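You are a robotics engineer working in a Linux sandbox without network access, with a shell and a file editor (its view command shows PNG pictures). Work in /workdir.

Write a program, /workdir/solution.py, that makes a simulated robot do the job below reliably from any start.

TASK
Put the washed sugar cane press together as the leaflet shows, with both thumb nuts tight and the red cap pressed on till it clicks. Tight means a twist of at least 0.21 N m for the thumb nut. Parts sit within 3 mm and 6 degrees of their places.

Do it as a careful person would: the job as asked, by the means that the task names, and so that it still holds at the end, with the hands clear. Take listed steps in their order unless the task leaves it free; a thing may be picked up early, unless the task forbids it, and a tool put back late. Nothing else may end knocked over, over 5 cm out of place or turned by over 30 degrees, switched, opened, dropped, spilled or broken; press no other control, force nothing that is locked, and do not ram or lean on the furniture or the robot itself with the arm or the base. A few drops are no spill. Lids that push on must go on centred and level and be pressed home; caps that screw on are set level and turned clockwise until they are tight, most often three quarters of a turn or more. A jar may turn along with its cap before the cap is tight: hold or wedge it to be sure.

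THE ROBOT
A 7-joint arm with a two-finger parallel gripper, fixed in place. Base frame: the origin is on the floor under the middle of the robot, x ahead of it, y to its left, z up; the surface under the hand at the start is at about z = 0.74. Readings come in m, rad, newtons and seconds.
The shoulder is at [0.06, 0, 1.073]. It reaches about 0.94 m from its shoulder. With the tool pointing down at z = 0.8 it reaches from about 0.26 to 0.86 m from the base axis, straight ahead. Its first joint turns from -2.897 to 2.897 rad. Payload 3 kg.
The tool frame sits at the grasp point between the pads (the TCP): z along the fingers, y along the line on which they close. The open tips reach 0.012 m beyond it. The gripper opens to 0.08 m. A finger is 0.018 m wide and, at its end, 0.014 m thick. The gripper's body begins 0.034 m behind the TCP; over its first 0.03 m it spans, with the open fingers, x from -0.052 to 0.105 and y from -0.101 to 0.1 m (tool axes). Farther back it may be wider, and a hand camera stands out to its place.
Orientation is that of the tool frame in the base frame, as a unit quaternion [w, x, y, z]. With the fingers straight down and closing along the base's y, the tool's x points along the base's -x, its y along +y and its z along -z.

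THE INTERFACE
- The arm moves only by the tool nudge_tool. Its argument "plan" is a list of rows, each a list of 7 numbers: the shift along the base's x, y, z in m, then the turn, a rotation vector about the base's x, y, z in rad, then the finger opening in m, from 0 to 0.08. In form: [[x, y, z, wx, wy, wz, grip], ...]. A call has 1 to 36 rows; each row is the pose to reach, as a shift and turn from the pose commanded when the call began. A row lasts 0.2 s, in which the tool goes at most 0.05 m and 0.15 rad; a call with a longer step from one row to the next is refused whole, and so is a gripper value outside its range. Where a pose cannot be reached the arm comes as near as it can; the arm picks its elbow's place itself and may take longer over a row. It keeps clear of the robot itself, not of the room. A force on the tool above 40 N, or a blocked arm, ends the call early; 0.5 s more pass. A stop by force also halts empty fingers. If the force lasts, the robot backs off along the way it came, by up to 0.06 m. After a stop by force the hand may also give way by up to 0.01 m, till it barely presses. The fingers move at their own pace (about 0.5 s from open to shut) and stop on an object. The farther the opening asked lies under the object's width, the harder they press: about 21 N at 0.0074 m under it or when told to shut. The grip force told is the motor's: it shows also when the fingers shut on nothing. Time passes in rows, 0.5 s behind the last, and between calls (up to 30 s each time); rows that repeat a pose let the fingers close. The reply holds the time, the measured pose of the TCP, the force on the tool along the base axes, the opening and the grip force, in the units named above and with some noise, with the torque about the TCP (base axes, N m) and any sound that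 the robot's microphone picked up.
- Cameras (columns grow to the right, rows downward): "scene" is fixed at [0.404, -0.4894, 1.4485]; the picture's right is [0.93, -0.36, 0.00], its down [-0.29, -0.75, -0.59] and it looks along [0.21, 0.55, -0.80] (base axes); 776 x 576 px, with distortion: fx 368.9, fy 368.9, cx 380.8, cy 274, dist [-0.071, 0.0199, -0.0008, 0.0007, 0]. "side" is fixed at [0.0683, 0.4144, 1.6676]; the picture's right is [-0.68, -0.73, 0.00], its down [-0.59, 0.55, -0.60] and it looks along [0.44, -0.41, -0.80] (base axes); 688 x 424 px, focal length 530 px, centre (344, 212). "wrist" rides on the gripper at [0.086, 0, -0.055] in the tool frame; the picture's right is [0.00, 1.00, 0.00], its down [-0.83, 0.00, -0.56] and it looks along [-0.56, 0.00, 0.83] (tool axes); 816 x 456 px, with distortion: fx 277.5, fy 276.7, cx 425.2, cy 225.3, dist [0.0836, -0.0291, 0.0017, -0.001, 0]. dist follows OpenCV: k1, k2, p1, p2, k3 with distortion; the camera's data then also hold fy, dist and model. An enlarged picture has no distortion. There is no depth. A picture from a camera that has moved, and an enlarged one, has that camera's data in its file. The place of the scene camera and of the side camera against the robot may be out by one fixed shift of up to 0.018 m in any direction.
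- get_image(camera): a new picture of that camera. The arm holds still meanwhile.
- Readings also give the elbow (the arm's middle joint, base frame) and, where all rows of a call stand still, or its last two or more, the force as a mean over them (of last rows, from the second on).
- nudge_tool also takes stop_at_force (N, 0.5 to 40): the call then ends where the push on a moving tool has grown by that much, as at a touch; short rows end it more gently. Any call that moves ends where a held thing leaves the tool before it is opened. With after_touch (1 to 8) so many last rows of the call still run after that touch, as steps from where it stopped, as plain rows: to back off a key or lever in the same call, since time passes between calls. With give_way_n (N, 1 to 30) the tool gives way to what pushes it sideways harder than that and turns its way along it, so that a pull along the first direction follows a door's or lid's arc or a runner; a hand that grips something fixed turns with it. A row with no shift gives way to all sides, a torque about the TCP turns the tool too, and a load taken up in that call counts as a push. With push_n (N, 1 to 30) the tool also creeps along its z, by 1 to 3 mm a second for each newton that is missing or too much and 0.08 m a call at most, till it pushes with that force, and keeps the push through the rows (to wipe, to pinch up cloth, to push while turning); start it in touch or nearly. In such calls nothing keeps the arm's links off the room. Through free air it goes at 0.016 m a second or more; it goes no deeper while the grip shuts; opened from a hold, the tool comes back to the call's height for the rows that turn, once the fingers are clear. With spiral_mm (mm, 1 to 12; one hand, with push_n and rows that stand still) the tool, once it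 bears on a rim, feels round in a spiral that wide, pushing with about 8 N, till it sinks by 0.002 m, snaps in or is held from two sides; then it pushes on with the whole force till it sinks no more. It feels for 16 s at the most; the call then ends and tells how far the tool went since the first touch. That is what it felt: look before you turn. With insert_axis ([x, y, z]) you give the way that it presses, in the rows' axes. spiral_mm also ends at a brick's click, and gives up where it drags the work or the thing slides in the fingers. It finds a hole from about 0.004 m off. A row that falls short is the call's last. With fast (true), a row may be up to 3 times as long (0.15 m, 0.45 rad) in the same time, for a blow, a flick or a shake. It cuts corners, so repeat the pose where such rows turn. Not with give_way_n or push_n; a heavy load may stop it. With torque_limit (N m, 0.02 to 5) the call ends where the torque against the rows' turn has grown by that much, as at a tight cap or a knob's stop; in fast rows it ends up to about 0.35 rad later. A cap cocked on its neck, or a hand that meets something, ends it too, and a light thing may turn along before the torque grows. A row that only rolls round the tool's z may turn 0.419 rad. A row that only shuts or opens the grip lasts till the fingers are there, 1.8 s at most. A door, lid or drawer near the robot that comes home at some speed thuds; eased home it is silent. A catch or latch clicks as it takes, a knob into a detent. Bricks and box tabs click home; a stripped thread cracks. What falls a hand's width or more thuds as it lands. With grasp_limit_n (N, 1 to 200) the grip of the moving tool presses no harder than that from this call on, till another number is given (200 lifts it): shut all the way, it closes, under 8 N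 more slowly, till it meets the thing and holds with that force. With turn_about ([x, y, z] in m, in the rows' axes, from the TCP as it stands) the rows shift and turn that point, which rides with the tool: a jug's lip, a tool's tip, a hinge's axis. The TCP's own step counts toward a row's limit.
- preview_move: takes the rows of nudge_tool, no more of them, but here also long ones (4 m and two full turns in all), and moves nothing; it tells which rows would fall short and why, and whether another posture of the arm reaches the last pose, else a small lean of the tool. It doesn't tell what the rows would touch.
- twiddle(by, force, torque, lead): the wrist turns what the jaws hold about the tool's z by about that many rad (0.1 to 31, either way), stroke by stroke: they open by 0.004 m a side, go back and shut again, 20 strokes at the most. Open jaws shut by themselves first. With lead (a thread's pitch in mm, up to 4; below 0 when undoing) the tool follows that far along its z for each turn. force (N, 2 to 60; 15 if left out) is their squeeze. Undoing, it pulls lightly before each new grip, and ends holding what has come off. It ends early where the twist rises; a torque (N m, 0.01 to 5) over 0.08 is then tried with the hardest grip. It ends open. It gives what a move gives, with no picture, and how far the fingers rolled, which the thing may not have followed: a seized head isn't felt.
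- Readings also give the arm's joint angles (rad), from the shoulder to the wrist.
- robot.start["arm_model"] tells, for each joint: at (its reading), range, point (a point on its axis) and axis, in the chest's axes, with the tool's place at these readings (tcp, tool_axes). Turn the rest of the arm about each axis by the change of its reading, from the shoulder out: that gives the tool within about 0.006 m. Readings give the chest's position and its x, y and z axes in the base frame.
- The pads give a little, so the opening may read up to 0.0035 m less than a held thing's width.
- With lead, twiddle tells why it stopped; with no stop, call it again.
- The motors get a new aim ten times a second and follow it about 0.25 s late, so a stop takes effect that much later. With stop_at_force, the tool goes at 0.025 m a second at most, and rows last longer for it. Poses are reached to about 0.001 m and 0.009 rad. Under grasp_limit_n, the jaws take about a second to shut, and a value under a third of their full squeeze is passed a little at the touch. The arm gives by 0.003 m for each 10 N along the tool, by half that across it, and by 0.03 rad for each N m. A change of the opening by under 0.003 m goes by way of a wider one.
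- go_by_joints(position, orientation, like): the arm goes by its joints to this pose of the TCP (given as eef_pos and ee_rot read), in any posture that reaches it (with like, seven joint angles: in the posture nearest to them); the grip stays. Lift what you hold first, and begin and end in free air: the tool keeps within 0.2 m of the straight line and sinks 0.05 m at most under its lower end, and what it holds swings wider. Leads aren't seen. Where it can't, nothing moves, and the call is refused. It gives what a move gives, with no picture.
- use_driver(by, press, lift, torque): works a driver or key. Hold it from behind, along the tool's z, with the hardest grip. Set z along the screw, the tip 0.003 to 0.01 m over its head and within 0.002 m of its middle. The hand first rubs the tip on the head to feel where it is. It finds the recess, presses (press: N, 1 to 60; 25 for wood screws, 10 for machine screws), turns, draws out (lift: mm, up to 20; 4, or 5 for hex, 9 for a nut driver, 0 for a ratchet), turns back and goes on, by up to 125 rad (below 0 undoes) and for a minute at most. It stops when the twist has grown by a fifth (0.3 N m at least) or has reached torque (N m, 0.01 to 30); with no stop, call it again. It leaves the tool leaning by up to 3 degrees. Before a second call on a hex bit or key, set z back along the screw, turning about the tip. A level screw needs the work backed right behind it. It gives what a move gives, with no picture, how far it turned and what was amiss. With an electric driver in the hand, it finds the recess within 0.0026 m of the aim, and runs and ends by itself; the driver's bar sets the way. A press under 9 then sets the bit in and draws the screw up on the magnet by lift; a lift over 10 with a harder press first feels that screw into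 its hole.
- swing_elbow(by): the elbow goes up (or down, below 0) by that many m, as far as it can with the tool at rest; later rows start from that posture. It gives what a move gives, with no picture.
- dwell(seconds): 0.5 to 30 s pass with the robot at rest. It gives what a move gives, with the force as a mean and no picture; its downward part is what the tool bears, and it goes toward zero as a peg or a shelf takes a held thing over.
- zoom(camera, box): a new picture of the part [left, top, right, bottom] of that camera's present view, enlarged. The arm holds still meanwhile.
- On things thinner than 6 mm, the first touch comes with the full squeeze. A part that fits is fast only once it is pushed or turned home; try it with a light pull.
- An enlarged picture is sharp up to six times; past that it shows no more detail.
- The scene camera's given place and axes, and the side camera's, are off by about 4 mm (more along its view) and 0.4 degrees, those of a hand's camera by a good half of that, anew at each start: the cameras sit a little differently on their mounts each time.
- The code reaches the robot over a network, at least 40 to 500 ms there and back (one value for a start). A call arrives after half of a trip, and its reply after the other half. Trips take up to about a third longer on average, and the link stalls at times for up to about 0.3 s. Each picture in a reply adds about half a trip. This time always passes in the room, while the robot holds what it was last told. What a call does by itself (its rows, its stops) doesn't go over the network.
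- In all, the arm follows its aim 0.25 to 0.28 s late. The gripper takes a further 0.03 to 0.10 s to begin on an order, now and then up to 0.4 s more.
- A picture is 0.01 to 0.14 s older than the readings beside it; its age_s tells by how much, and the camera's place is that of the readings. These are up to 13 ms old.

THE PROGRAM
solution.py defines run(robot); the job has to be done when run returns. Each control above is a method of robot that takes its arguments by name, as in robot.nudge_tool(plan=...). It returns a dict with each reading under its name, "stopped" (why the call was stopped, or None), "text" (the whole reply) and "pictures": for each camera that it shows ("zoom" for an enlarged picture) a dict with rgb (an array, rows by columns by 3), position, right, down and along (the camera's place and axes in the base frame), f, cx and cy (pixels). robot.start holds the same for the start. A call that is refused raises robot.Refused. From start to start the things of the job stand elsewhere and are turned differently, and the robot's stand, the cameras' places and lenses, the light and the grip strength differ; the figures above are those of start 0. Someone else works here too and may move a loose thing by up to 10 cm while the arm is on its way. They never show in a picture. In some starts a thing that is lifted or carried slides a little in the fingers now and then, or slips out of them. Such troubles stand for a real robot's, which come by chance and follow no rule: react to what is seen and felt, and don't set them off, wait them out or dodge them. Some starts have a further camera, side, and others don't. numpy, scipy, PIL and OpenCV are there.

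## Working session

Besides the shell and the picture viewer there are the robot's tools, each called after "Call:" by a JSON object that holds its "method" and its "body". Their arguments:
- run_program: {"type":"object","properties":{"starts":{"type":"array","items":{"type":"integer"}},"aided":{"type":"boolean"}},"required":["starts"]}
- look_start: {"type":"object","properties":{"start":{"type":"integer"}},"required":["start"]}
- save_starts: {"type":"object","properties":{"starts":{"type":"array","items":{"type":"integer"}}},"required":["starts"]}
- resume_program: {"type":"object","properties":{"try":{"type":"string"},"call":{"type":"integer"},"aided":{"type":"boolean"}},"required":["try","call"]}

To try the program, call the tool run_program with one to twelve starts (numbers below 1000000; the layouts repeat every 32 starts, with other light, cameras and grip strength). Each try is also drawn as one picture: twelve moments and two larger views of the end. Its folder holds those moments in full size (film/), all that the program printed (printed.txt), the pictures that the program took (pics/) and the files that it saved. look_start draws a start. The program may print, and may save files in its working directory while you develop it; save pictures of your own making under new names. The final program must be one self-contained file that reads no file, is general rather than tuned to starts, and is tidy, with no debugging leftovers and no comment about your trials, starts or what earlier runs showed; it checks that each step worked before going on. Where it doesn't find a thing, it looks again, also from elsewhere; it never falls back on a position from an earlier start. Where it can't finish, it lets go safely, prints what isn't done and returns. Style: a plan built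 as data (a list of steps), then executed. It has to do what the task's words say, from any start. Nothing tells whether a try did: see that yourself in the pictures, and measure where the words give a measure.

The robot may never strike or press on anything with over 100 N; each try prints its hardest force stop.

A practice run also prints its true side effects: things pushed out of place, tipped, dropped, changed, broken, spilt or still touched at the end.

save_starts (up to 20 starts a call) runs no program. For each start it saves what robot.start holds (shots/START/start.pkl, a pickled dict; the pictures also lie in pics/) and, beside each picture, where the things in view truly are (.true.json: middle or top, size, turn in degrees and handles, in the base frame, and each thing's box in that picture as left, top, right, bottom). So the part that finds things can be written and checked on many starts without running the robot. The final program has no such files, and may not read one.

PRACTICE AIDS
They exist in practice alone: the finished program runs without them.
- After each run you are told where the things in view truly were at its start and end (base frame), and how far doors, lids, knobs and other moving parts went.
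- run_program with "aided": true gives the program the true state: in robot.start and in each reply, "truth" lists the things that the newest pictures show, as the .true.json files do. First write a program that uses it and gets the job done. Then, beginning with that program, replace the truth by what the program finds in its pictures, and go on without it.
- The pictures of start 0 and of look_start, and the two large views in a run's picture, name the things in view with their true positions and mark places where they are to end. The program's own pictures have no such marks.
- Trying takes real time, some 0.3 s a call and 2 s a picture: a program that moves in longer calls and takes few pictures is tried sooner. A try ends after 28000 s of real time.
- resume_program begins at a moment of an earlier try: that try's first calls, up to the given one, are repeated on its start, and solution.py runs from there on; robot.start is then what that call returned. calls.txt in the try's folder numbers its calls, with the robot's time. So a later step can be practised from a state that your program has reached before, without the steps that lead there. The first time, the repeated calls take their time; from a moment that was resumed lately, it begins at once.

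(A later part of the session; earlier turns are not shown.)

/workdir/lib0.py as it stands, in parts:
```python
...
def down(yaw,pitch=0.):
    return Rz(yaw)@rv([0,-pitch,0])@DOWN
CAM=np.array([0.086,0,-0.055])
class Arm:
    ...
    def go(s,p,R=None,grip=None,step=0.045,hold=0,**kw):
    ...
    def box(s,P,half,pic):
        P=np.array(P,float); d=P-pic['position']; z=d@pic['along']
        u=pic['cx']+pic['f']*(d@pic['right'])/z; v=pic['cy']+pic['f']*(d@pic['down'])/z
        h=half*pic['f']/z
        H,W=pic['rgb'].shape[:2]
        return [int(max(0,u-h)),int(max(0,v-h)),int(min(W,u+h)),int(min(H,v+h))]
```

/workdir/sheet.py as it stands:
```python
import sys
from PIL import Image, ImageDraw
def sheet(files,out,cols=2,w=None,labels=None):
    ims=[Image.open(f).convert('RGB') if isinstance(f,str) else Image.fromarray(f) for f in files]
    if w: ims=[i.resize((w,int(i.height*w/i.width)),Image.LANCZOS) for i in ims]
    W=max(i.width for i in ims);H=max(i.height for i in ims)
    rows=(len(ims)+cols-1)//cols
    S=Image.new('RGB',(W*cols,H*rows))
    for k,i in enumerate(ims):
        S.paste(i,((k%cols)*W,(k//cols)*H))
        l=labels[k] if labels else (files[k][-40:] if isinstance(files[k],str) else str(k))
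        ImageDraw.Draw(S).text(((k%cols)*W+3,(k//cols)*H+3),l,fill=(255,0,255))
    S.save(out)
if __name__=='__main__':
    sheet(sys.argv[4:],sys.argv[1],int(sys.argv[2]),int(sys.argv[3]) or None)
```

Call:
{"method": "run_program", "body": {"starts": [0], "aided": true}}

```text
start 0: the program ran to its end; ended at 81 s after 59 calls; force stops 0; side effects: none; picture: runs/005_start0/film.png
truly, at the start (base frame, m): juice strainer middle [0.532, -0.346, 0.751], turned -131.0 degrees; bronze bushing middle [0.7, 0.006, 0.751], turned -61.0 degrees; bronze bushing middle [0.558, -0.432, 0.751], turned -84.0 degrees; bronze bushing middle [0.39, -0.034, 0.751], turned 98.0 degrees; short roller middle [0.385, 0.284, 0.793], turned -67.0 degrees; short roller middle [0.832, 0.341, 0.762], turned 70.0 degrees; long roller middle [0.731, 0.094, 0.802], turned -6.0 degrees; top plate middle [0.546, 0.226, 0.746], turned -85.0 degrees; gear middle [0.446, -0.219, 0.747], turned -126.0 degrees; gear middle [0.715, -0.128, 0.747], turned -83.0 degrees; gear middle [0.561, -0.206, 0.747], turned 155.0 degrees; crank middle [0.475, 0.212, 0.771], turned -87.0 degrees; thumb nut middle [0.395, 0.103, 0.746], turned 48.0 degrees; thumb nut middle [0.49, -0.075, 0.746], turned -147.0 degrees; crank cap middle [0.437, -0.351, 0.748], turned 73.0 degrees
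truly, at the end (base frame, m): juice strainer middle [0.532, -0.346, 0.751], turned -131.0 degrees; bronze bushing middle [0.7, 0.006, 0.751], turned -61.0 degrees; bronze bushing middle [0.558, -0.432, 0.751], turned -84.0 degrees; bronze bushing middle [0.39, -0.034, 0.751], turned 98.0 degrees; short roller middle [0.385, 0.284, 0.793], turned -67.0 degrees; short roller middle [0.832, 0.341, 0.762], turned 70.0 degrees; long roller middle [0.731, 0.094, 0.802], turned -6.0 degrees; top plate middle [0.546, 0.226, 0.746], turned -85.0 degrees; gear middle [0.446, -0.219, 0.747], turned -126.0 degrees; gear middle [0.715, -0.128, 0.747], turned -83.0 degrees; gear middle [0.561, -0.206, 0.747], turned 155.0 degrees; crank middle [0.475, 0.212, 0.771], turned -87.0 degrees; thumb nut middle [0.395, 0.103, 0.746], turned 48.0 degrees; thumb nut middle [0.49, -0.075, 0.746], turned -147.0 degrees; crank cap middle [0.437, -0.351, 0.748], turned 73.0 degrees; leaflet middle [0.889, -0.099, 0.873], turned -85.0 degrees
```

```bash
cd /workdir; d=$(ls -d runs/* | tail -1); ls $d; cat $d/log.txt; python3 sheet.py tmp/a.png 2 0 $d/pics/*zoom.png
```

```text
calls.txt
film
film.png
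log.txt
pics
printed.txt
solution.py
cgo [0.55 0.   0.98] err [-2.   1.5 -0.8] [-0.002  -0.0003 -0.0009] [0.2, 0.2, -0.7] 2.7 None
cgo [0.55 0.   0.98] err [-2.1  1.1 -0.8] [-0.0017 -0.0023 -0.0009] [-0.3, -0.6, -0.1] 3.6 None
cgo [0.55 0.   0.98] err [-2.1  1.1 -0.8] [-0.0017 -0.0023 -0.0009] [0.0, 0.6, -0.1] 4.6 None
cgo [0.55 0.   0.98] err [-2.1  1.1 -0.8] [-0.0017 -0.0023 -0.0009] [-0.5, -0.3, 0.7] 5.6 None
dwell [-2.1  1.1 -0.8] [-0.3, 0.1, 0.9] [0.0, -0.01, 0.0]
dwell [-2.1  1.1 -0.8] [0.6, -0.2, -0.2] [0.01, 0.0, -0.02]
dwell [-2.1  1.1 -0.8] [-0.1, -0.6, -0.9] [-0.04, -0.03, -0.01]
cgo [0.5502 0.     0.98  ] err [-1.4  0.6 -0.9] [-0.0017 -0.0023 -0.0009] [0.4, -0.9, -0.4] 10.2 None
cgo [0.5505 0.     0.98  ] err [-1.5  0.7  0.2] [-0.0017 -0.0023 -0.0009] [0.5, 0.0, -0.6] 11.2 None
cgo [0.551 0.    0.98 ] err [-1.1  0.4  0.1] [-0.0017 -0.0023 -0.0009] [-0.4, -0.6, -0.3] 12.2 None
cgo [0.552 0.    0.98 ] err [-0.9  0.7  0.2] [-0.0017 -0.0023 -0.0009] [-0.3, 0.5, 0.8] 13.1 None
cgo [0.554 0.    0.98 ] err [-1.   0.2  0. ] [-0.0017 -0.0023 -0.0009] [-0.7, -0.5, 1.1] 14.1 None
cgo [0.56 0.   0.98] err [-0.2 -0.7  0.5] [-0.0017 -0.0023 -0.0009] [-0.3, -0.1, -0.3] 15.0 None
cgo [0.5601 0.     0.98  ] err [-0.1  0.4  0.4] [-0.0017 -0.0023 -0.0009] [-0.4, 0.1, -0.3] 15.9 None
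cgo [0.5595 0.     0.98  ] err [0.4 0.3 0.4] [-0.0017 -0.0023 -0.0009] [1.4, 0.0, -0.5] 16.9 None
cgo [0.559 0.    0.98 ] err [-0.3 -0.3  0.5] [-0.0017 -0.0023 -0.0009] [-0.2, -0.2, 0.7] 17.9 None
cgo [0.555 0.    0.98 ] err [ 0.1 -0.  -0.2] [-0.0017 -0.0023 -0.0009] [0.3, 0.2, -0.7] 18.8 None
cgo [0.55 0.   0.98] err [ 0.4  0.4 -0.2] [-0.0017 -0.0023 -0.0009] [0.3, 0.1, -0.4] 19.8 None
cgo [0.55 0.   0.98] err [ 0.5  0.3 -0.4] [-0.0017 -0.0023 -0.0009] [0.1, 0.1, -0.1] 20.7 None
cgo [5.500e-01 5.000e-04 9.805e-01] err [-0.4  0.3  0.5] [-0.0017 -0.0023 -0.0009] [0.0, -0.3, 0.3] 21.7 None
cgo [0.55  0.001 0.981] err [-0.1  0.6 -0.2] [-0.0017 -0.0023 -0.0009] [0.6, -0.8, -0.1] 22.6 None
cgo [0.55  0.002 0.982] err [-0.1 -0.7 -0.4] [-0.0017 -0.0023 -0.0009] [-0.3, -0.5, -0.2] 23.6 None
cgo [0.55  0.004 0.984] err [-0.4 -0.2 -0.1] [-0.0017 -0.0023 -0.0009] [-0.2, 0.6, -0.8] 24.5 None
cgo [0.55 0.   0.98] err [-0.5  0.6  0.7] [-0.0017 -0.0023 -0.0009] [0.7, 0.2, 0.5] 25.5 None
cgo [0.55 0.   0.98] err [-0.5  0.7  0.8] [-0.0017 -0.0023 -0.0009] [0.6, -0.2, 0.3] 26.4 None
cgo [0.5 0.2 1. ] err [ 0.2 -3.6  0.8] [ 0.0034 -0.0029  0.0011] [-0.1, 0.7, 0.9] 28.9 None
cgo [0.5 0.2 1. ] err [-0.2 -2.2  1.1] [ 0.0034 -0.0029  0.0011] [1.0, 0.4, -0.2] 30.7 None
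cgo [0.5 0.2 1. ] err [0.2 0.2 0.1] [ 0.0019 -0.0005 -0.0074] [-0.2, -0.4, 1.0] 33.5 None
cgo [0.5 0.2 1. ] err [0.  0.3 0.1] [ 0.0019 -0.0005 -0.003 ] [-0.9, -0.1, 0.3] 35.0 None
cgo [0.7  0.2  0.95] err [ 1.  -0.9  0.1] [-0.0045  0.0003 -0.0033] [-0.1, 0.2, -0.3] 38.0 None
cgo [0.7  0.2  0.95] err [ 0.8 -0.7  0.4] [-0.0037 -0.0016 -0.0033] [0.6, -0.3, -0.3] 38.9 None
cgo [0.7  0.2  0.95] err [-0.7  0.   0.4] [ 0.      0.     -0.0011] [0.9, 0.3, -0.4] 41.6 None
cgo [0.7  0.2  0.95] err [0.5 0.  0. ] [0.     0.     0.0028] [0.2, 0.8, -0.9] 43.2 None
cgo [ 0.4  -0.2   0.95] err [-0.1 -0.8  1.5] [ 0.0016 -0.0037  0.0056] [1.4, 0.0, -0.8] 46.4 None
cgo [ 0.4  -0.2   0.95] err [ 0.2 -0.7  1.4] [-0.0018 -0.0008  0.0011] [1.2, 0.4, -0.2] 47.3 None
cgo [ 0.4  -0.2   0.95] err [ 0.2  0.  -0.2] [-0.0039  0.001  -0.003 ] [-0.4, -0.7, -1.0] 50.0 None
cgo [ 0.4  -0.2   0.95] err [ 0.3  0.3 -0.2] [-0.0039  0.001   0.0028] [-0.2, -0.1, 0.2] 51.6 None
cgo [0.55 0.   0.98] err [-0.6 -0.  -0.9] [0.0003 0.0045 0.0056] [-0.4, -0.4, 0.3] 54.3 None
cgo [0.55 0.   0.98] err [-0.7  0.1 -1. ] [0.0011 0.0026 0.0037] [0.0, -0.5, 0.1] 55.3 None
cgo [0.55 0.   0.98] err [ 0.5 -0.   0.7] [ 0.0014 -0.0024 -0.003 ] [-0.7, 0.5, 0.7] 58.0 None
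cgo [0.55 0.   0.98] err [0.5 0.2 0.6] [ 0.0014 -0.0024  0.0028] [0.0, -0.3, -0.3] 59.6 None
cgo [0.55 0.   0.98] err [0.5 0.2 0.6] [ 0.0014 -0.0024  0.0008] [-0.2, 0.9, 0.3] 60.5 None
cgo [0.55 0.   0.98] err [0.5 0.2 0.6] [ 0.0014 -0.0024 -0.0022] [-0.2, 0.0, 0.3] 61.5 None
cgo [0.55 0.   0.98] err [ 0.7  0.  -0.5] [ 0.0019 -0.0005  0.001 ] [0.2, -0.2, -0.2] 62.4 None
cgo [0.55 0.   0.98] err [ 0.1 -0.9  0.6] [ 0.0015 -0.0024 -0.0007] [-0.3, 0.1, 0.9] 63.4 None
cgo [0.55 0.   0.98] err [0.5 0.1 0.4] [ 0.0014 -0.0024  0.0028] [1.4, 0.4, 0.8] 64.4 None
cgo [ 0.5  -0.12  1.  ] err [-0.5 -0.1 -0.5] [ 0.0012 -0.0043 -0.002 ] [-0.5, -0.1, 0.3] 65.9 None
cgo [ 0.5  -0.12  1.  ] err [-0.3  0.2  0.1] [0.0033 0.0023 0.0018] [-0.4, -0.7, 0.3] 70.0 None
cgo [ 0.5  -0.12  1.  ] err [-0.1 -0.1 -0.4] [ 0.0005  0.0028 -0.0026] [0.7, -0.9, 0.3] 76.2 None
cgo [ 0.5  -0.12  1.  ] err [-0.2 -1.4 -0.1] [ 0.0018 -0.0011  1.0333] [-0.7, -0.5, -0.2] 80.3 None
{'stopped': None, 'text': 'would fall short: row 1 (row 1: joint 2, 7 at its end (1 is at the shoulder); short by 0.465 m and 0.0 rad; no clear posture reaches the last pose from here; it does with the tool turned by [-0.07, -0.524, 0.0] rad about the base axes)', 'would fall short': 'row 1 (row 1: joint 2, 7 at its end (1 is at the shoulder); short by 0.465 m and 0.0 rad; no clear posture reaches the last pose from here; it does with the tool turned by [-0.07, -0.524, 0.0] rad about the base axes)', 'truth': [{'name': 'juice strainer', 'centre': [0.532, -0.346, 0.751], 'size': [0.042, 0.04, 0.022], 'yaw': -131.0, 'tilt': 0, 'foot_top_z': [0.74, 0.762]}, {'name': 'bronze bushing', 'centre': [0.7, 0.006, 0.751], 'size': [0.028, 0.027, 0.022], 'yaw': -61.0, 'tilt': 0, 'foot_top_z': [0.74, 0.762]}, {'name': 'bronze bushing', 'centre': [0.558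, -0.432, 0.751], 'size': [0.028, 0.027, 0.022], 'yaw': -84.0, 'tilt': 0, 'foot_top_z': [0.74, 0.762]}, {'name': 'bronze bushing', 'centre': [0.39, -0.034, 0.751], 'size': [0.028, 0.027, 0.022], 'yaw': 98.0, 'tilt': 0, 'foot_top_z': [0.74, 0.762]}, {'name': 'short roller', 'centre': [0.385, 0.284, 0.793], 'size': [0.045, 0.045, 0.107], 'yaw': -67.0, 'tilt': 0, 'foot_top_z': [0.74, 0.847]}, {'name': 'short roller', 'centre': [0.832, 0.341, 0.762], 'size': [0.045, 0.045, 0.107], 'yaw': 70.0, 'tilt': 90, 'foot_top_z': [0.732, 0.792]}, {'name': 'long roller', 'centre': [0.731, 0.094, 0.802], 'size': [0.045, 0.045, 0.125], 'yaw': -6.0, 'tilt': 0, 'foot_top_z': [0.74, 0.865]}, {'name': 'top plate', 'centre': [0.546, 0.226, 0.746], 'size': [0.21, 0.058, 0.012], 'yaw': -85.0, 'tilt': 0, 'foot_top_z': [0.74, 0.752]}, {'name': 'gear', 'centre': [0.446, -0.219, 0.747], 'size': [0.055, 0.055, 0.014], 'yaw': -126.0, 'tilt': 0, 'foot_top_z': [0.74, 0.754]}, {'name': 'gear', 'centre': [0.715, -0.128, 0.747], 'size': [0.055, 0.055, 0.014], 'yaw': -83.0, 'tilt': 0, 'foot_top_z': [0.74, 0.754]}, {'name': 'gear', 'centre': [0.561, -0.206, 0.747], 'size': [0.055, 0.055, 0.014], 'yaw': 155.0, 'tilt': 0, 'foot_top_z': [0.74, 0.754]}, {'name': 'crank', 'centre': [0.475, 0.212, 0.771], 'size': [0.122, 0.028, 0.062], 'yaw': -87.0, 'tilt': 0, 'foot_top_z': [0.74, 0.802]}, {'name': 'thumb nut', 'centre': [0.395, 0.103, 0.746], 'size': [0.028, 0.028, 0.012], 'yaw': 48.0, 'tilt': 0, 'foot_top_z': [0.74, 0.752]}, {'name': 'thumb nut', 'centre': [0.49, -0.075, 0.746], 'size': [0.028, 0.028, 0.012], 'yaw': -147.0, 'tilt': 0, 'foot_top_z': [0.74, 0.752]}, {'name': 'crank cap', 'centre': [0.437, -0.351, 0.748], 'size': [0.024, 0.024, 0.016], 'yaw': 73.0, 'tilt': 0, 'foot_top_z': [0.74, 0.756]}, {'name':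 'leaflet', 'centre': [0.889, -0.099, 0.873], 'size': [0.42, 0.193, 0.265], 'yaw': -85.0, 'tilt': 0, 'foot_top_z': [0.74, 1.005]}], 'pictures': {}}
```

View /workdir/tmp/a.png

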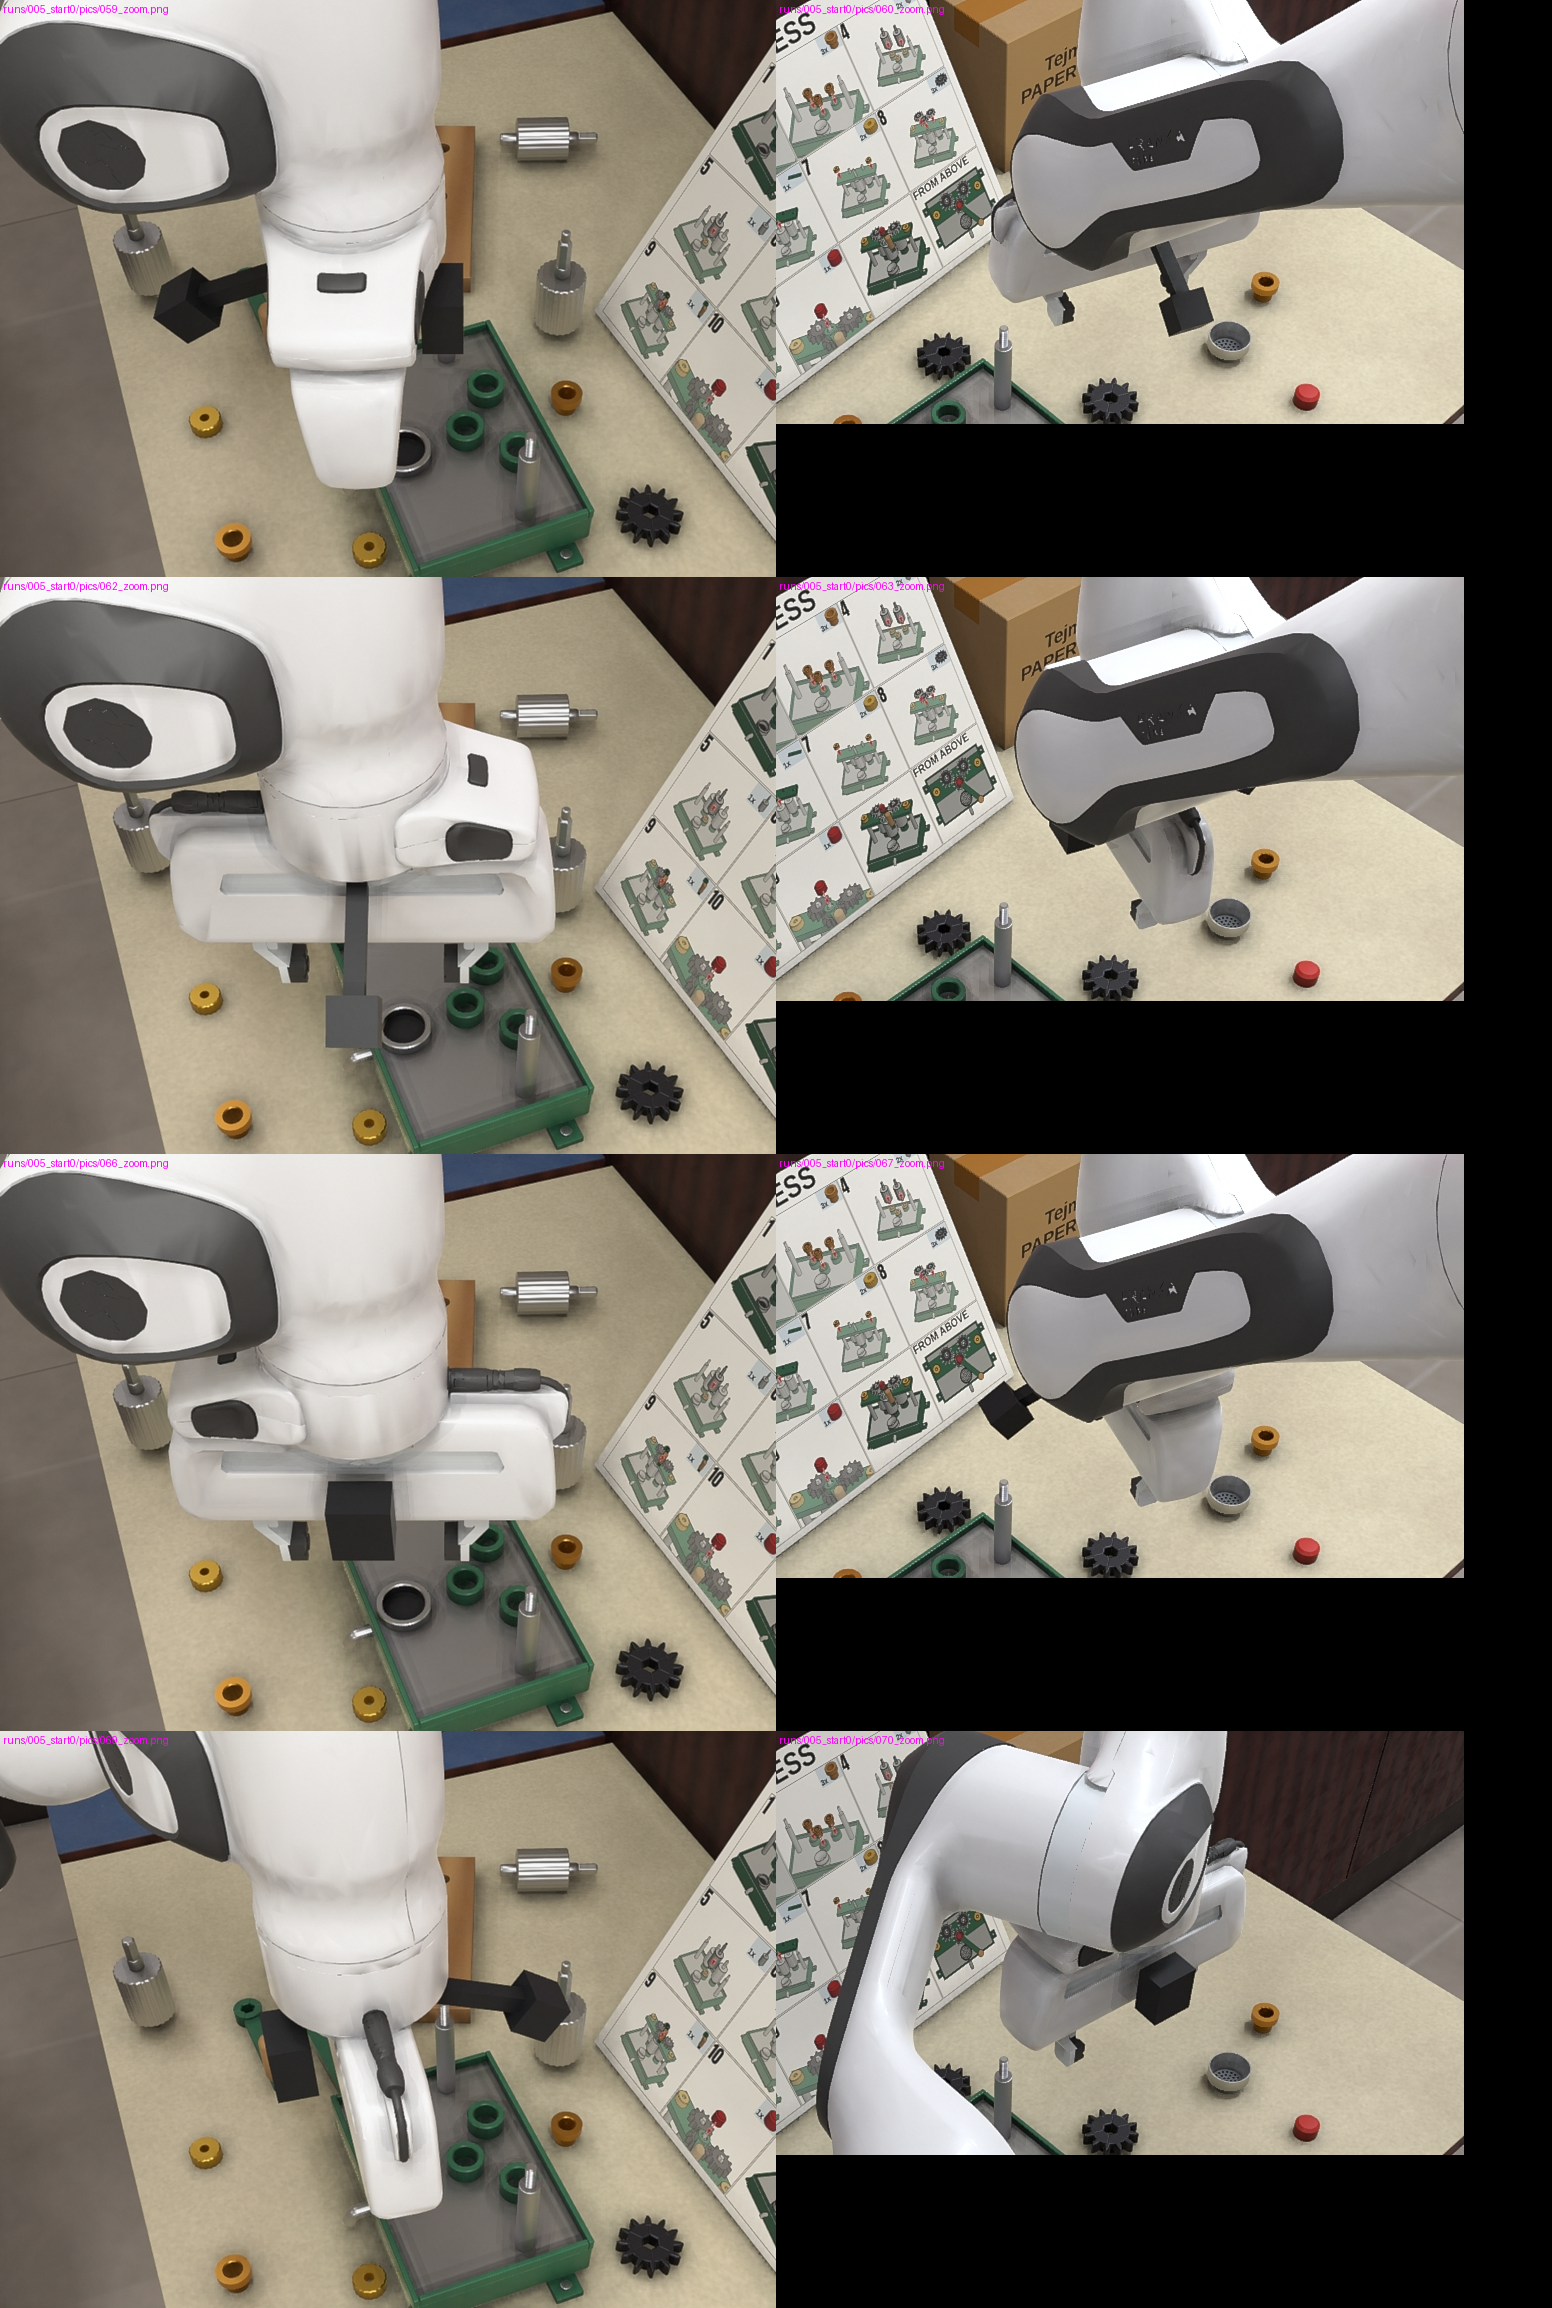

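```bash
cd /workdir; cat > pic.py <<'E'
import json,numpy as np
from PIL import Image
def load(f):
    j=json.load(open(f.replace('.png','.json')))
    j={k:(np.array(v) if isinstance(v,list) else v) for k,v in j.items()}
    j['rgb']=np.array(Image.open(f).convert('RGB')); return j
def ray(p,u,v):
    d=p['along']+p['right']*(u-p['cx'])/p['f']+p['down']*(v-p['cy'])/p['f']; return d/np.linalg.norm(d)
def tri(obs):
    A=np.zeros((3,3));b=np.zeros(3)
    for p,u,v in obs:
        d=ray(p,u,v);M=np.eye(3)-np.outer(d,d);A+=M;b+=M@p['position']
    return np.linalg.solve(A,b)
def onz(p,u,v,z):
    d=ray(p,u,v); return p['position']+d*(z-p['position'][2])/d[2]
E
python3 - <<'E'
from pic import *
a=load('runs/004_start0/pics/014_zoom.png');b=load('runs/004_start0/pics/020_zoom.png')
A=[(339,216),(277,274),(405,274),(338,116),(80,264),(536,265),(134,60),(543,60),(152,330),(535,331)]
B=[(339,227),(282,277),(405,277),(332,126),(111,358),(523,360),(98,62),(561,64),(172,316),(527,317)]
for x,y in zip(A,B): print(np.round(tri([(a,*x),(b,*y)]),4))
E
cat > e1.py <<'E'
def run(robot):
    import sys
    sys.stdout=open('log.txt','w')
    a=Arm(robot)
    def look(P,yaw,pitch,dist,half,up=0.1,more=()):
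        R=down(yaw,pitch)
        along=R@np.array([-0.56,0,0.83]); dn=R@np.array([-0.83,0,-0.56])
        ray=along-up*dn; ray/=np.linalg.norm(ray)
        c=np.array(P)-ray*dist
        p=c-R@CAM
        print('tcp',p)
        a.go([a.p[0],a.p[1],max(a.p[2],0.98)])
        y0=np.arctan2(a.R[0,1]*-1,a.R[1,1])
        if abs(y0-yaw)>2: a.go([p[0],p[1],max(p[2],0.98)],down((y0+yaw)/2))
        a.go([p[0],p[1],max(p[2],0.98)],R)
        a.go(p,R,hold=1)
        pic=dict(robot.start['pictures']['wrist'])
        pic.update(position=a.p+a.R@CAM,right=a.R[:,1],down=a.R@[-0.827,0,-0.562],along=a.R@[-0.562,0,0.827])
        for Q,h in [(P,half),*more]:
            r=robot.zoom(camera='wrist',box=a.box(Q,h,pic))
            z=r['pictures']['zoom']
            Rc=np.array([z['right'],z['down'],z['along']]).T
            print('mount',np.round(a.R.T@(z['position']-a.p),4),np.round((a.R.T@Rc).ravel(),4),z['f'])
    B=[0.61,-0.015,0.79]
    more=[([0.635,-0.015,0.79],0.035)]
    for yaw,pitch in [(0,-0.45),(0,0.2),(1.0,0),(1.6,-0.3),(2.3,0.1),(3.0,0),(1.5,0.2),(-0.8,0.1),(-1.6,0),(-0.5,-0.3)]:
        look(B,yaw,pitch,0.29,0.11,more=more)
    for yaw,pitch in [(0,-0.45),(0,0.15),(1.5,0)]:
        look([0.385,0.284,0.80],yaw+0.3,pitch,0.24,0.06)
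    for yaw,pitch in [(0,-0.45),(0.3,0.4),(1.,0.2)]:
        look([0.731,0.094,0.81],yaw,pitch,0.26,0.065)
    for yaw,pitch in [(0,-0.45),(0.3,0.2),(1.5,-0.1)]:
        look([0.52,0.22,0.76],yaw,pitch,0.26,0.11,more=[([0.472,0.26,0.75],0.03),([0.477,0.16,0.77],0.04)])
    for yaw,pitch in [(0,-0.45),(1.0,0.1)]:
        look([0.687,0.296,0.76],yaw,pitch,0.28,0.12)
    for yaw,pitch in [(0,-0.45),(-1.2,0.2)]:
        look([0.5,-0.36,0.75],yaw,pitch,0.25,0.1,more=[([0.532,-0.346,0.751],0.03),([0.558,-0.432,0.751],0.03),([0.437,-0.351,0.748],0.03),([0.446,-0.219,0.747],0.035)])
    a.go([0.55,-0.1,1.05],down(-0.15,0.55))
    a.go([0.64,-0.17,1.0],down(-0.15,0.45))
    robot.get_image(camera='wrist')
    sys.stdout.close(); sys.stdout=sys.__stdout__
E
cat lib0.py e1.py > solution.py
```

```text
[ 0.5941 -0.0177  0.7927]
[ 0.6253 -0.0521  0.7952]
[0.6258 0.018  0.794 ]
[ 0.5408 -0.0178  0.7867]
[ 0.6096 -0.1049  0.8802]
[0.6111 0.069  0.8788]
[ 0.5113 -0.1254  0.7854]
[0.512  0.0918 0.7844]
[ 0.6572 -0.1249  0.7909]
[0.6599 0.0928 0.7871]
```

Call:
{"method": "run_program", "body": {"starts": [0]}}

```text
start 0: the program ran to its end; ended at 134 s after 120 calls; force stops 0; side effects: none; picture: runs/006_start0/film.png
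truly, at the start (base frame, m): juice strainer middle [0.532, -0.346, 0.751], turned -131.0 degrees; bronze bushing middle [0.7, 0.006, 0.751], turned -61.0 degrees; bronze bushing middle [0.558, -0.432, 0.751], turned -84.0 degrees; bronze bushing middle [0.39, -0.034, 0.751], turned 98.0 degrees; short roller middle [0.385, 0.284, 0.793], turned -67.0 degrees; short roller middle [0.832, 0.341, 0.762], turned 70.0 degrees; long roller middle [0.731, 0.094, 0.802], turned -6.0 degrees; top plate middle [0.546, 0.226, 0.746], turned -85.0 degrees; gear middle [0.446, -0.219, 0.747], turned -126.0 degrees; gear middle [0.715, -0.128, 0.747], turned -83.0 degrees; gear middle [0.561, -0.206, 0.747], turned 155.0 degrees; crank middle [0.475, 0.212, 0.771], turned -87.0 degrees; thumb nut middle [0.395, 0.103, 0.746], turned 48.0 degrees; thumb nut middle [0.49, -0.075, 0.746], turned -147.0 degrees; crank cap middle [0.437, -0.351, 0.748], turned 73.0 degrees
truly, at the end (base frame, m): juice strainer middle [0.532, -0.346, 0.751], turned -131.0 degrees; bronze bushing middle [0.7, 0.006, 0.751], turned -61.0 degrees; bronze bushing middle [0.558, -0.432, 0.751], turned -84.0 degrees; bronze bushing middle [0.39, -0.034, 0.751], turned 98.0 degrees; short roller middle [0.385, 0.284, 0.793], turned -67.0 degrees; short roller middle [0.832, 0.341, 0.762], turned 70.0 degrees; long roller middle [0.731, 0.094, 0.802], turned -6.0 degrees; top plate middle [0.546, 0.226, 0.746], turned -85.0 degrees; gear middle [0.446, -0.219, 0.747], turned -126.0 degrees; gear middle [0.715, -0.128, 0.747], turned -83.0 degrees; gear middle [0.561, -0.206, 0.747], turned 155.0 degrees; crank middle [0.475, 0.212, 0.771], turned -87.0 degrees; thumb nut middle [0.395, 0.103, 0.746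], turned 48.0 degrees; thumb nut middle [0.49, -0.075, 0.746], turned -147.0 degrees; crank cap middle [0.437, -0.351, 0.748], turned 73.0 degrees; leaflet middle [0.889, -0.099, 0.873], turned -85.0 degrees
```

```bash
cd /workdir; d=$(ls -d runs/* | tail -1); echo $d; ls $d/pics | grep png | tr '\n' ' '; grep mount $d/log.txt | awk 'NR%4==1'; python3 sheet.py tmp/a.png 5 400 $d/pics/*zoom.png
```

```text
runs/006_start0
000_scene.png 000_side.png 000_wrist.png 004_zoom.png 006_zoom.png 010_zoom.png 011_zoom.png 016_zoom.png 017_zoom.png 022_zoom.png 023_zoom.png 028_zoom.png 029_zoom.png 034_zoom.png 035_zoom.png 040_zoom.png 041_zoom.png 047_zoom.png 048_zoom.png 053_zoom.png 054_zoom.png 059_zoom.png 060_zoom.png 065_zoom.png 069_zoom.png 075_zoom.png 080_zoom.png 084_zoom.png 089_zoom.png 094_zoom.png 095_zoom.png 096_zoom.png 101_zoom.png 102_zoom.png 103_zoom.png 108_zoom.png 109_zoom.png 110_zoom.png 115_zoom.png 120_zoom.png 125_zoom.png 126_zoom.png 127_zoom.png 128_zoom.png 129_zoom.png 134_zoom.png 135_zoom.png 136_zoom.png 137_zoom.png 138_zoom.png 141_wrist.png mount [ 0.086   0.0007 -0.0545] [ 5.000e-04 -8.277e-01 -5.612e-01  1.000e+00 -7.000e-04  1.900e-03
mount [ 0.0854  0.0006 -0.0544] [-1.900e-03 -8.260e-01 -5.637e-01  1.000e+00 -2.100e-03 -3.000e-04
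mount [ 0.085   0.0001 -0.0546] [-1.300e-03 -8.271e-01 -5.621e-01  1.000e+00  3.000e-04 -2.700e-03
mount [ 0.0851  0.0004 -0.0545] [-1.200e-03 -8.258e-01 -5.642e-01  9.999e-01 -2.000e-04 -1.900e-03
mount [ 0.0863 -0.0005 -0.0545] [-6.000e-04 -8.279e-01 -5.608e-01  1.000e+00 -7.000e-04  0.000e+00
mount [ 0.0858  0.0008 -0.0545] [-3.0000e-04 -8.2680e-01 -5.6250e-01  1.0001e+00 -1.9000e-03  2.2000e-03
mount [ 0.0854  0.0003 -0.0545] [-2.600e-03 -8.267e-01 -5.627e-01  1.000e+00 -2.800e-03 -6.000e-04
mount [ 0.0859  0.0004 -0.0548] [ 8.000e-04 -8.275e-01 -5.615e-01  1.000e+00 -6.000e-04  2.000e-03
mount [ 0.085   0.0002 -0.054 ] [-1.500e-03 -8.253e-01 -5.648e-01  9.999e-01 -2.000e-03  3.000e-04
mount [ 0.0854  0.0006 -0.0545] [-0.0024 -0.8259 -0.5638  1.     -0.0029 -0.     -0.0016 -0.5637  0.826 ] 531.9
mount [ 0.0859  0.0008 -0.0546] [-5.000e-04 -8.277e-01 -5.612e-01  1.000e+00 -1.200e-03  9.000e-04
mount [ 0.0864  0.0001 -0.0549] [-1.400e-03 -8.269e-01 -5.623e-01  1.000e+00 -1.900e-03  4.000e-04
```

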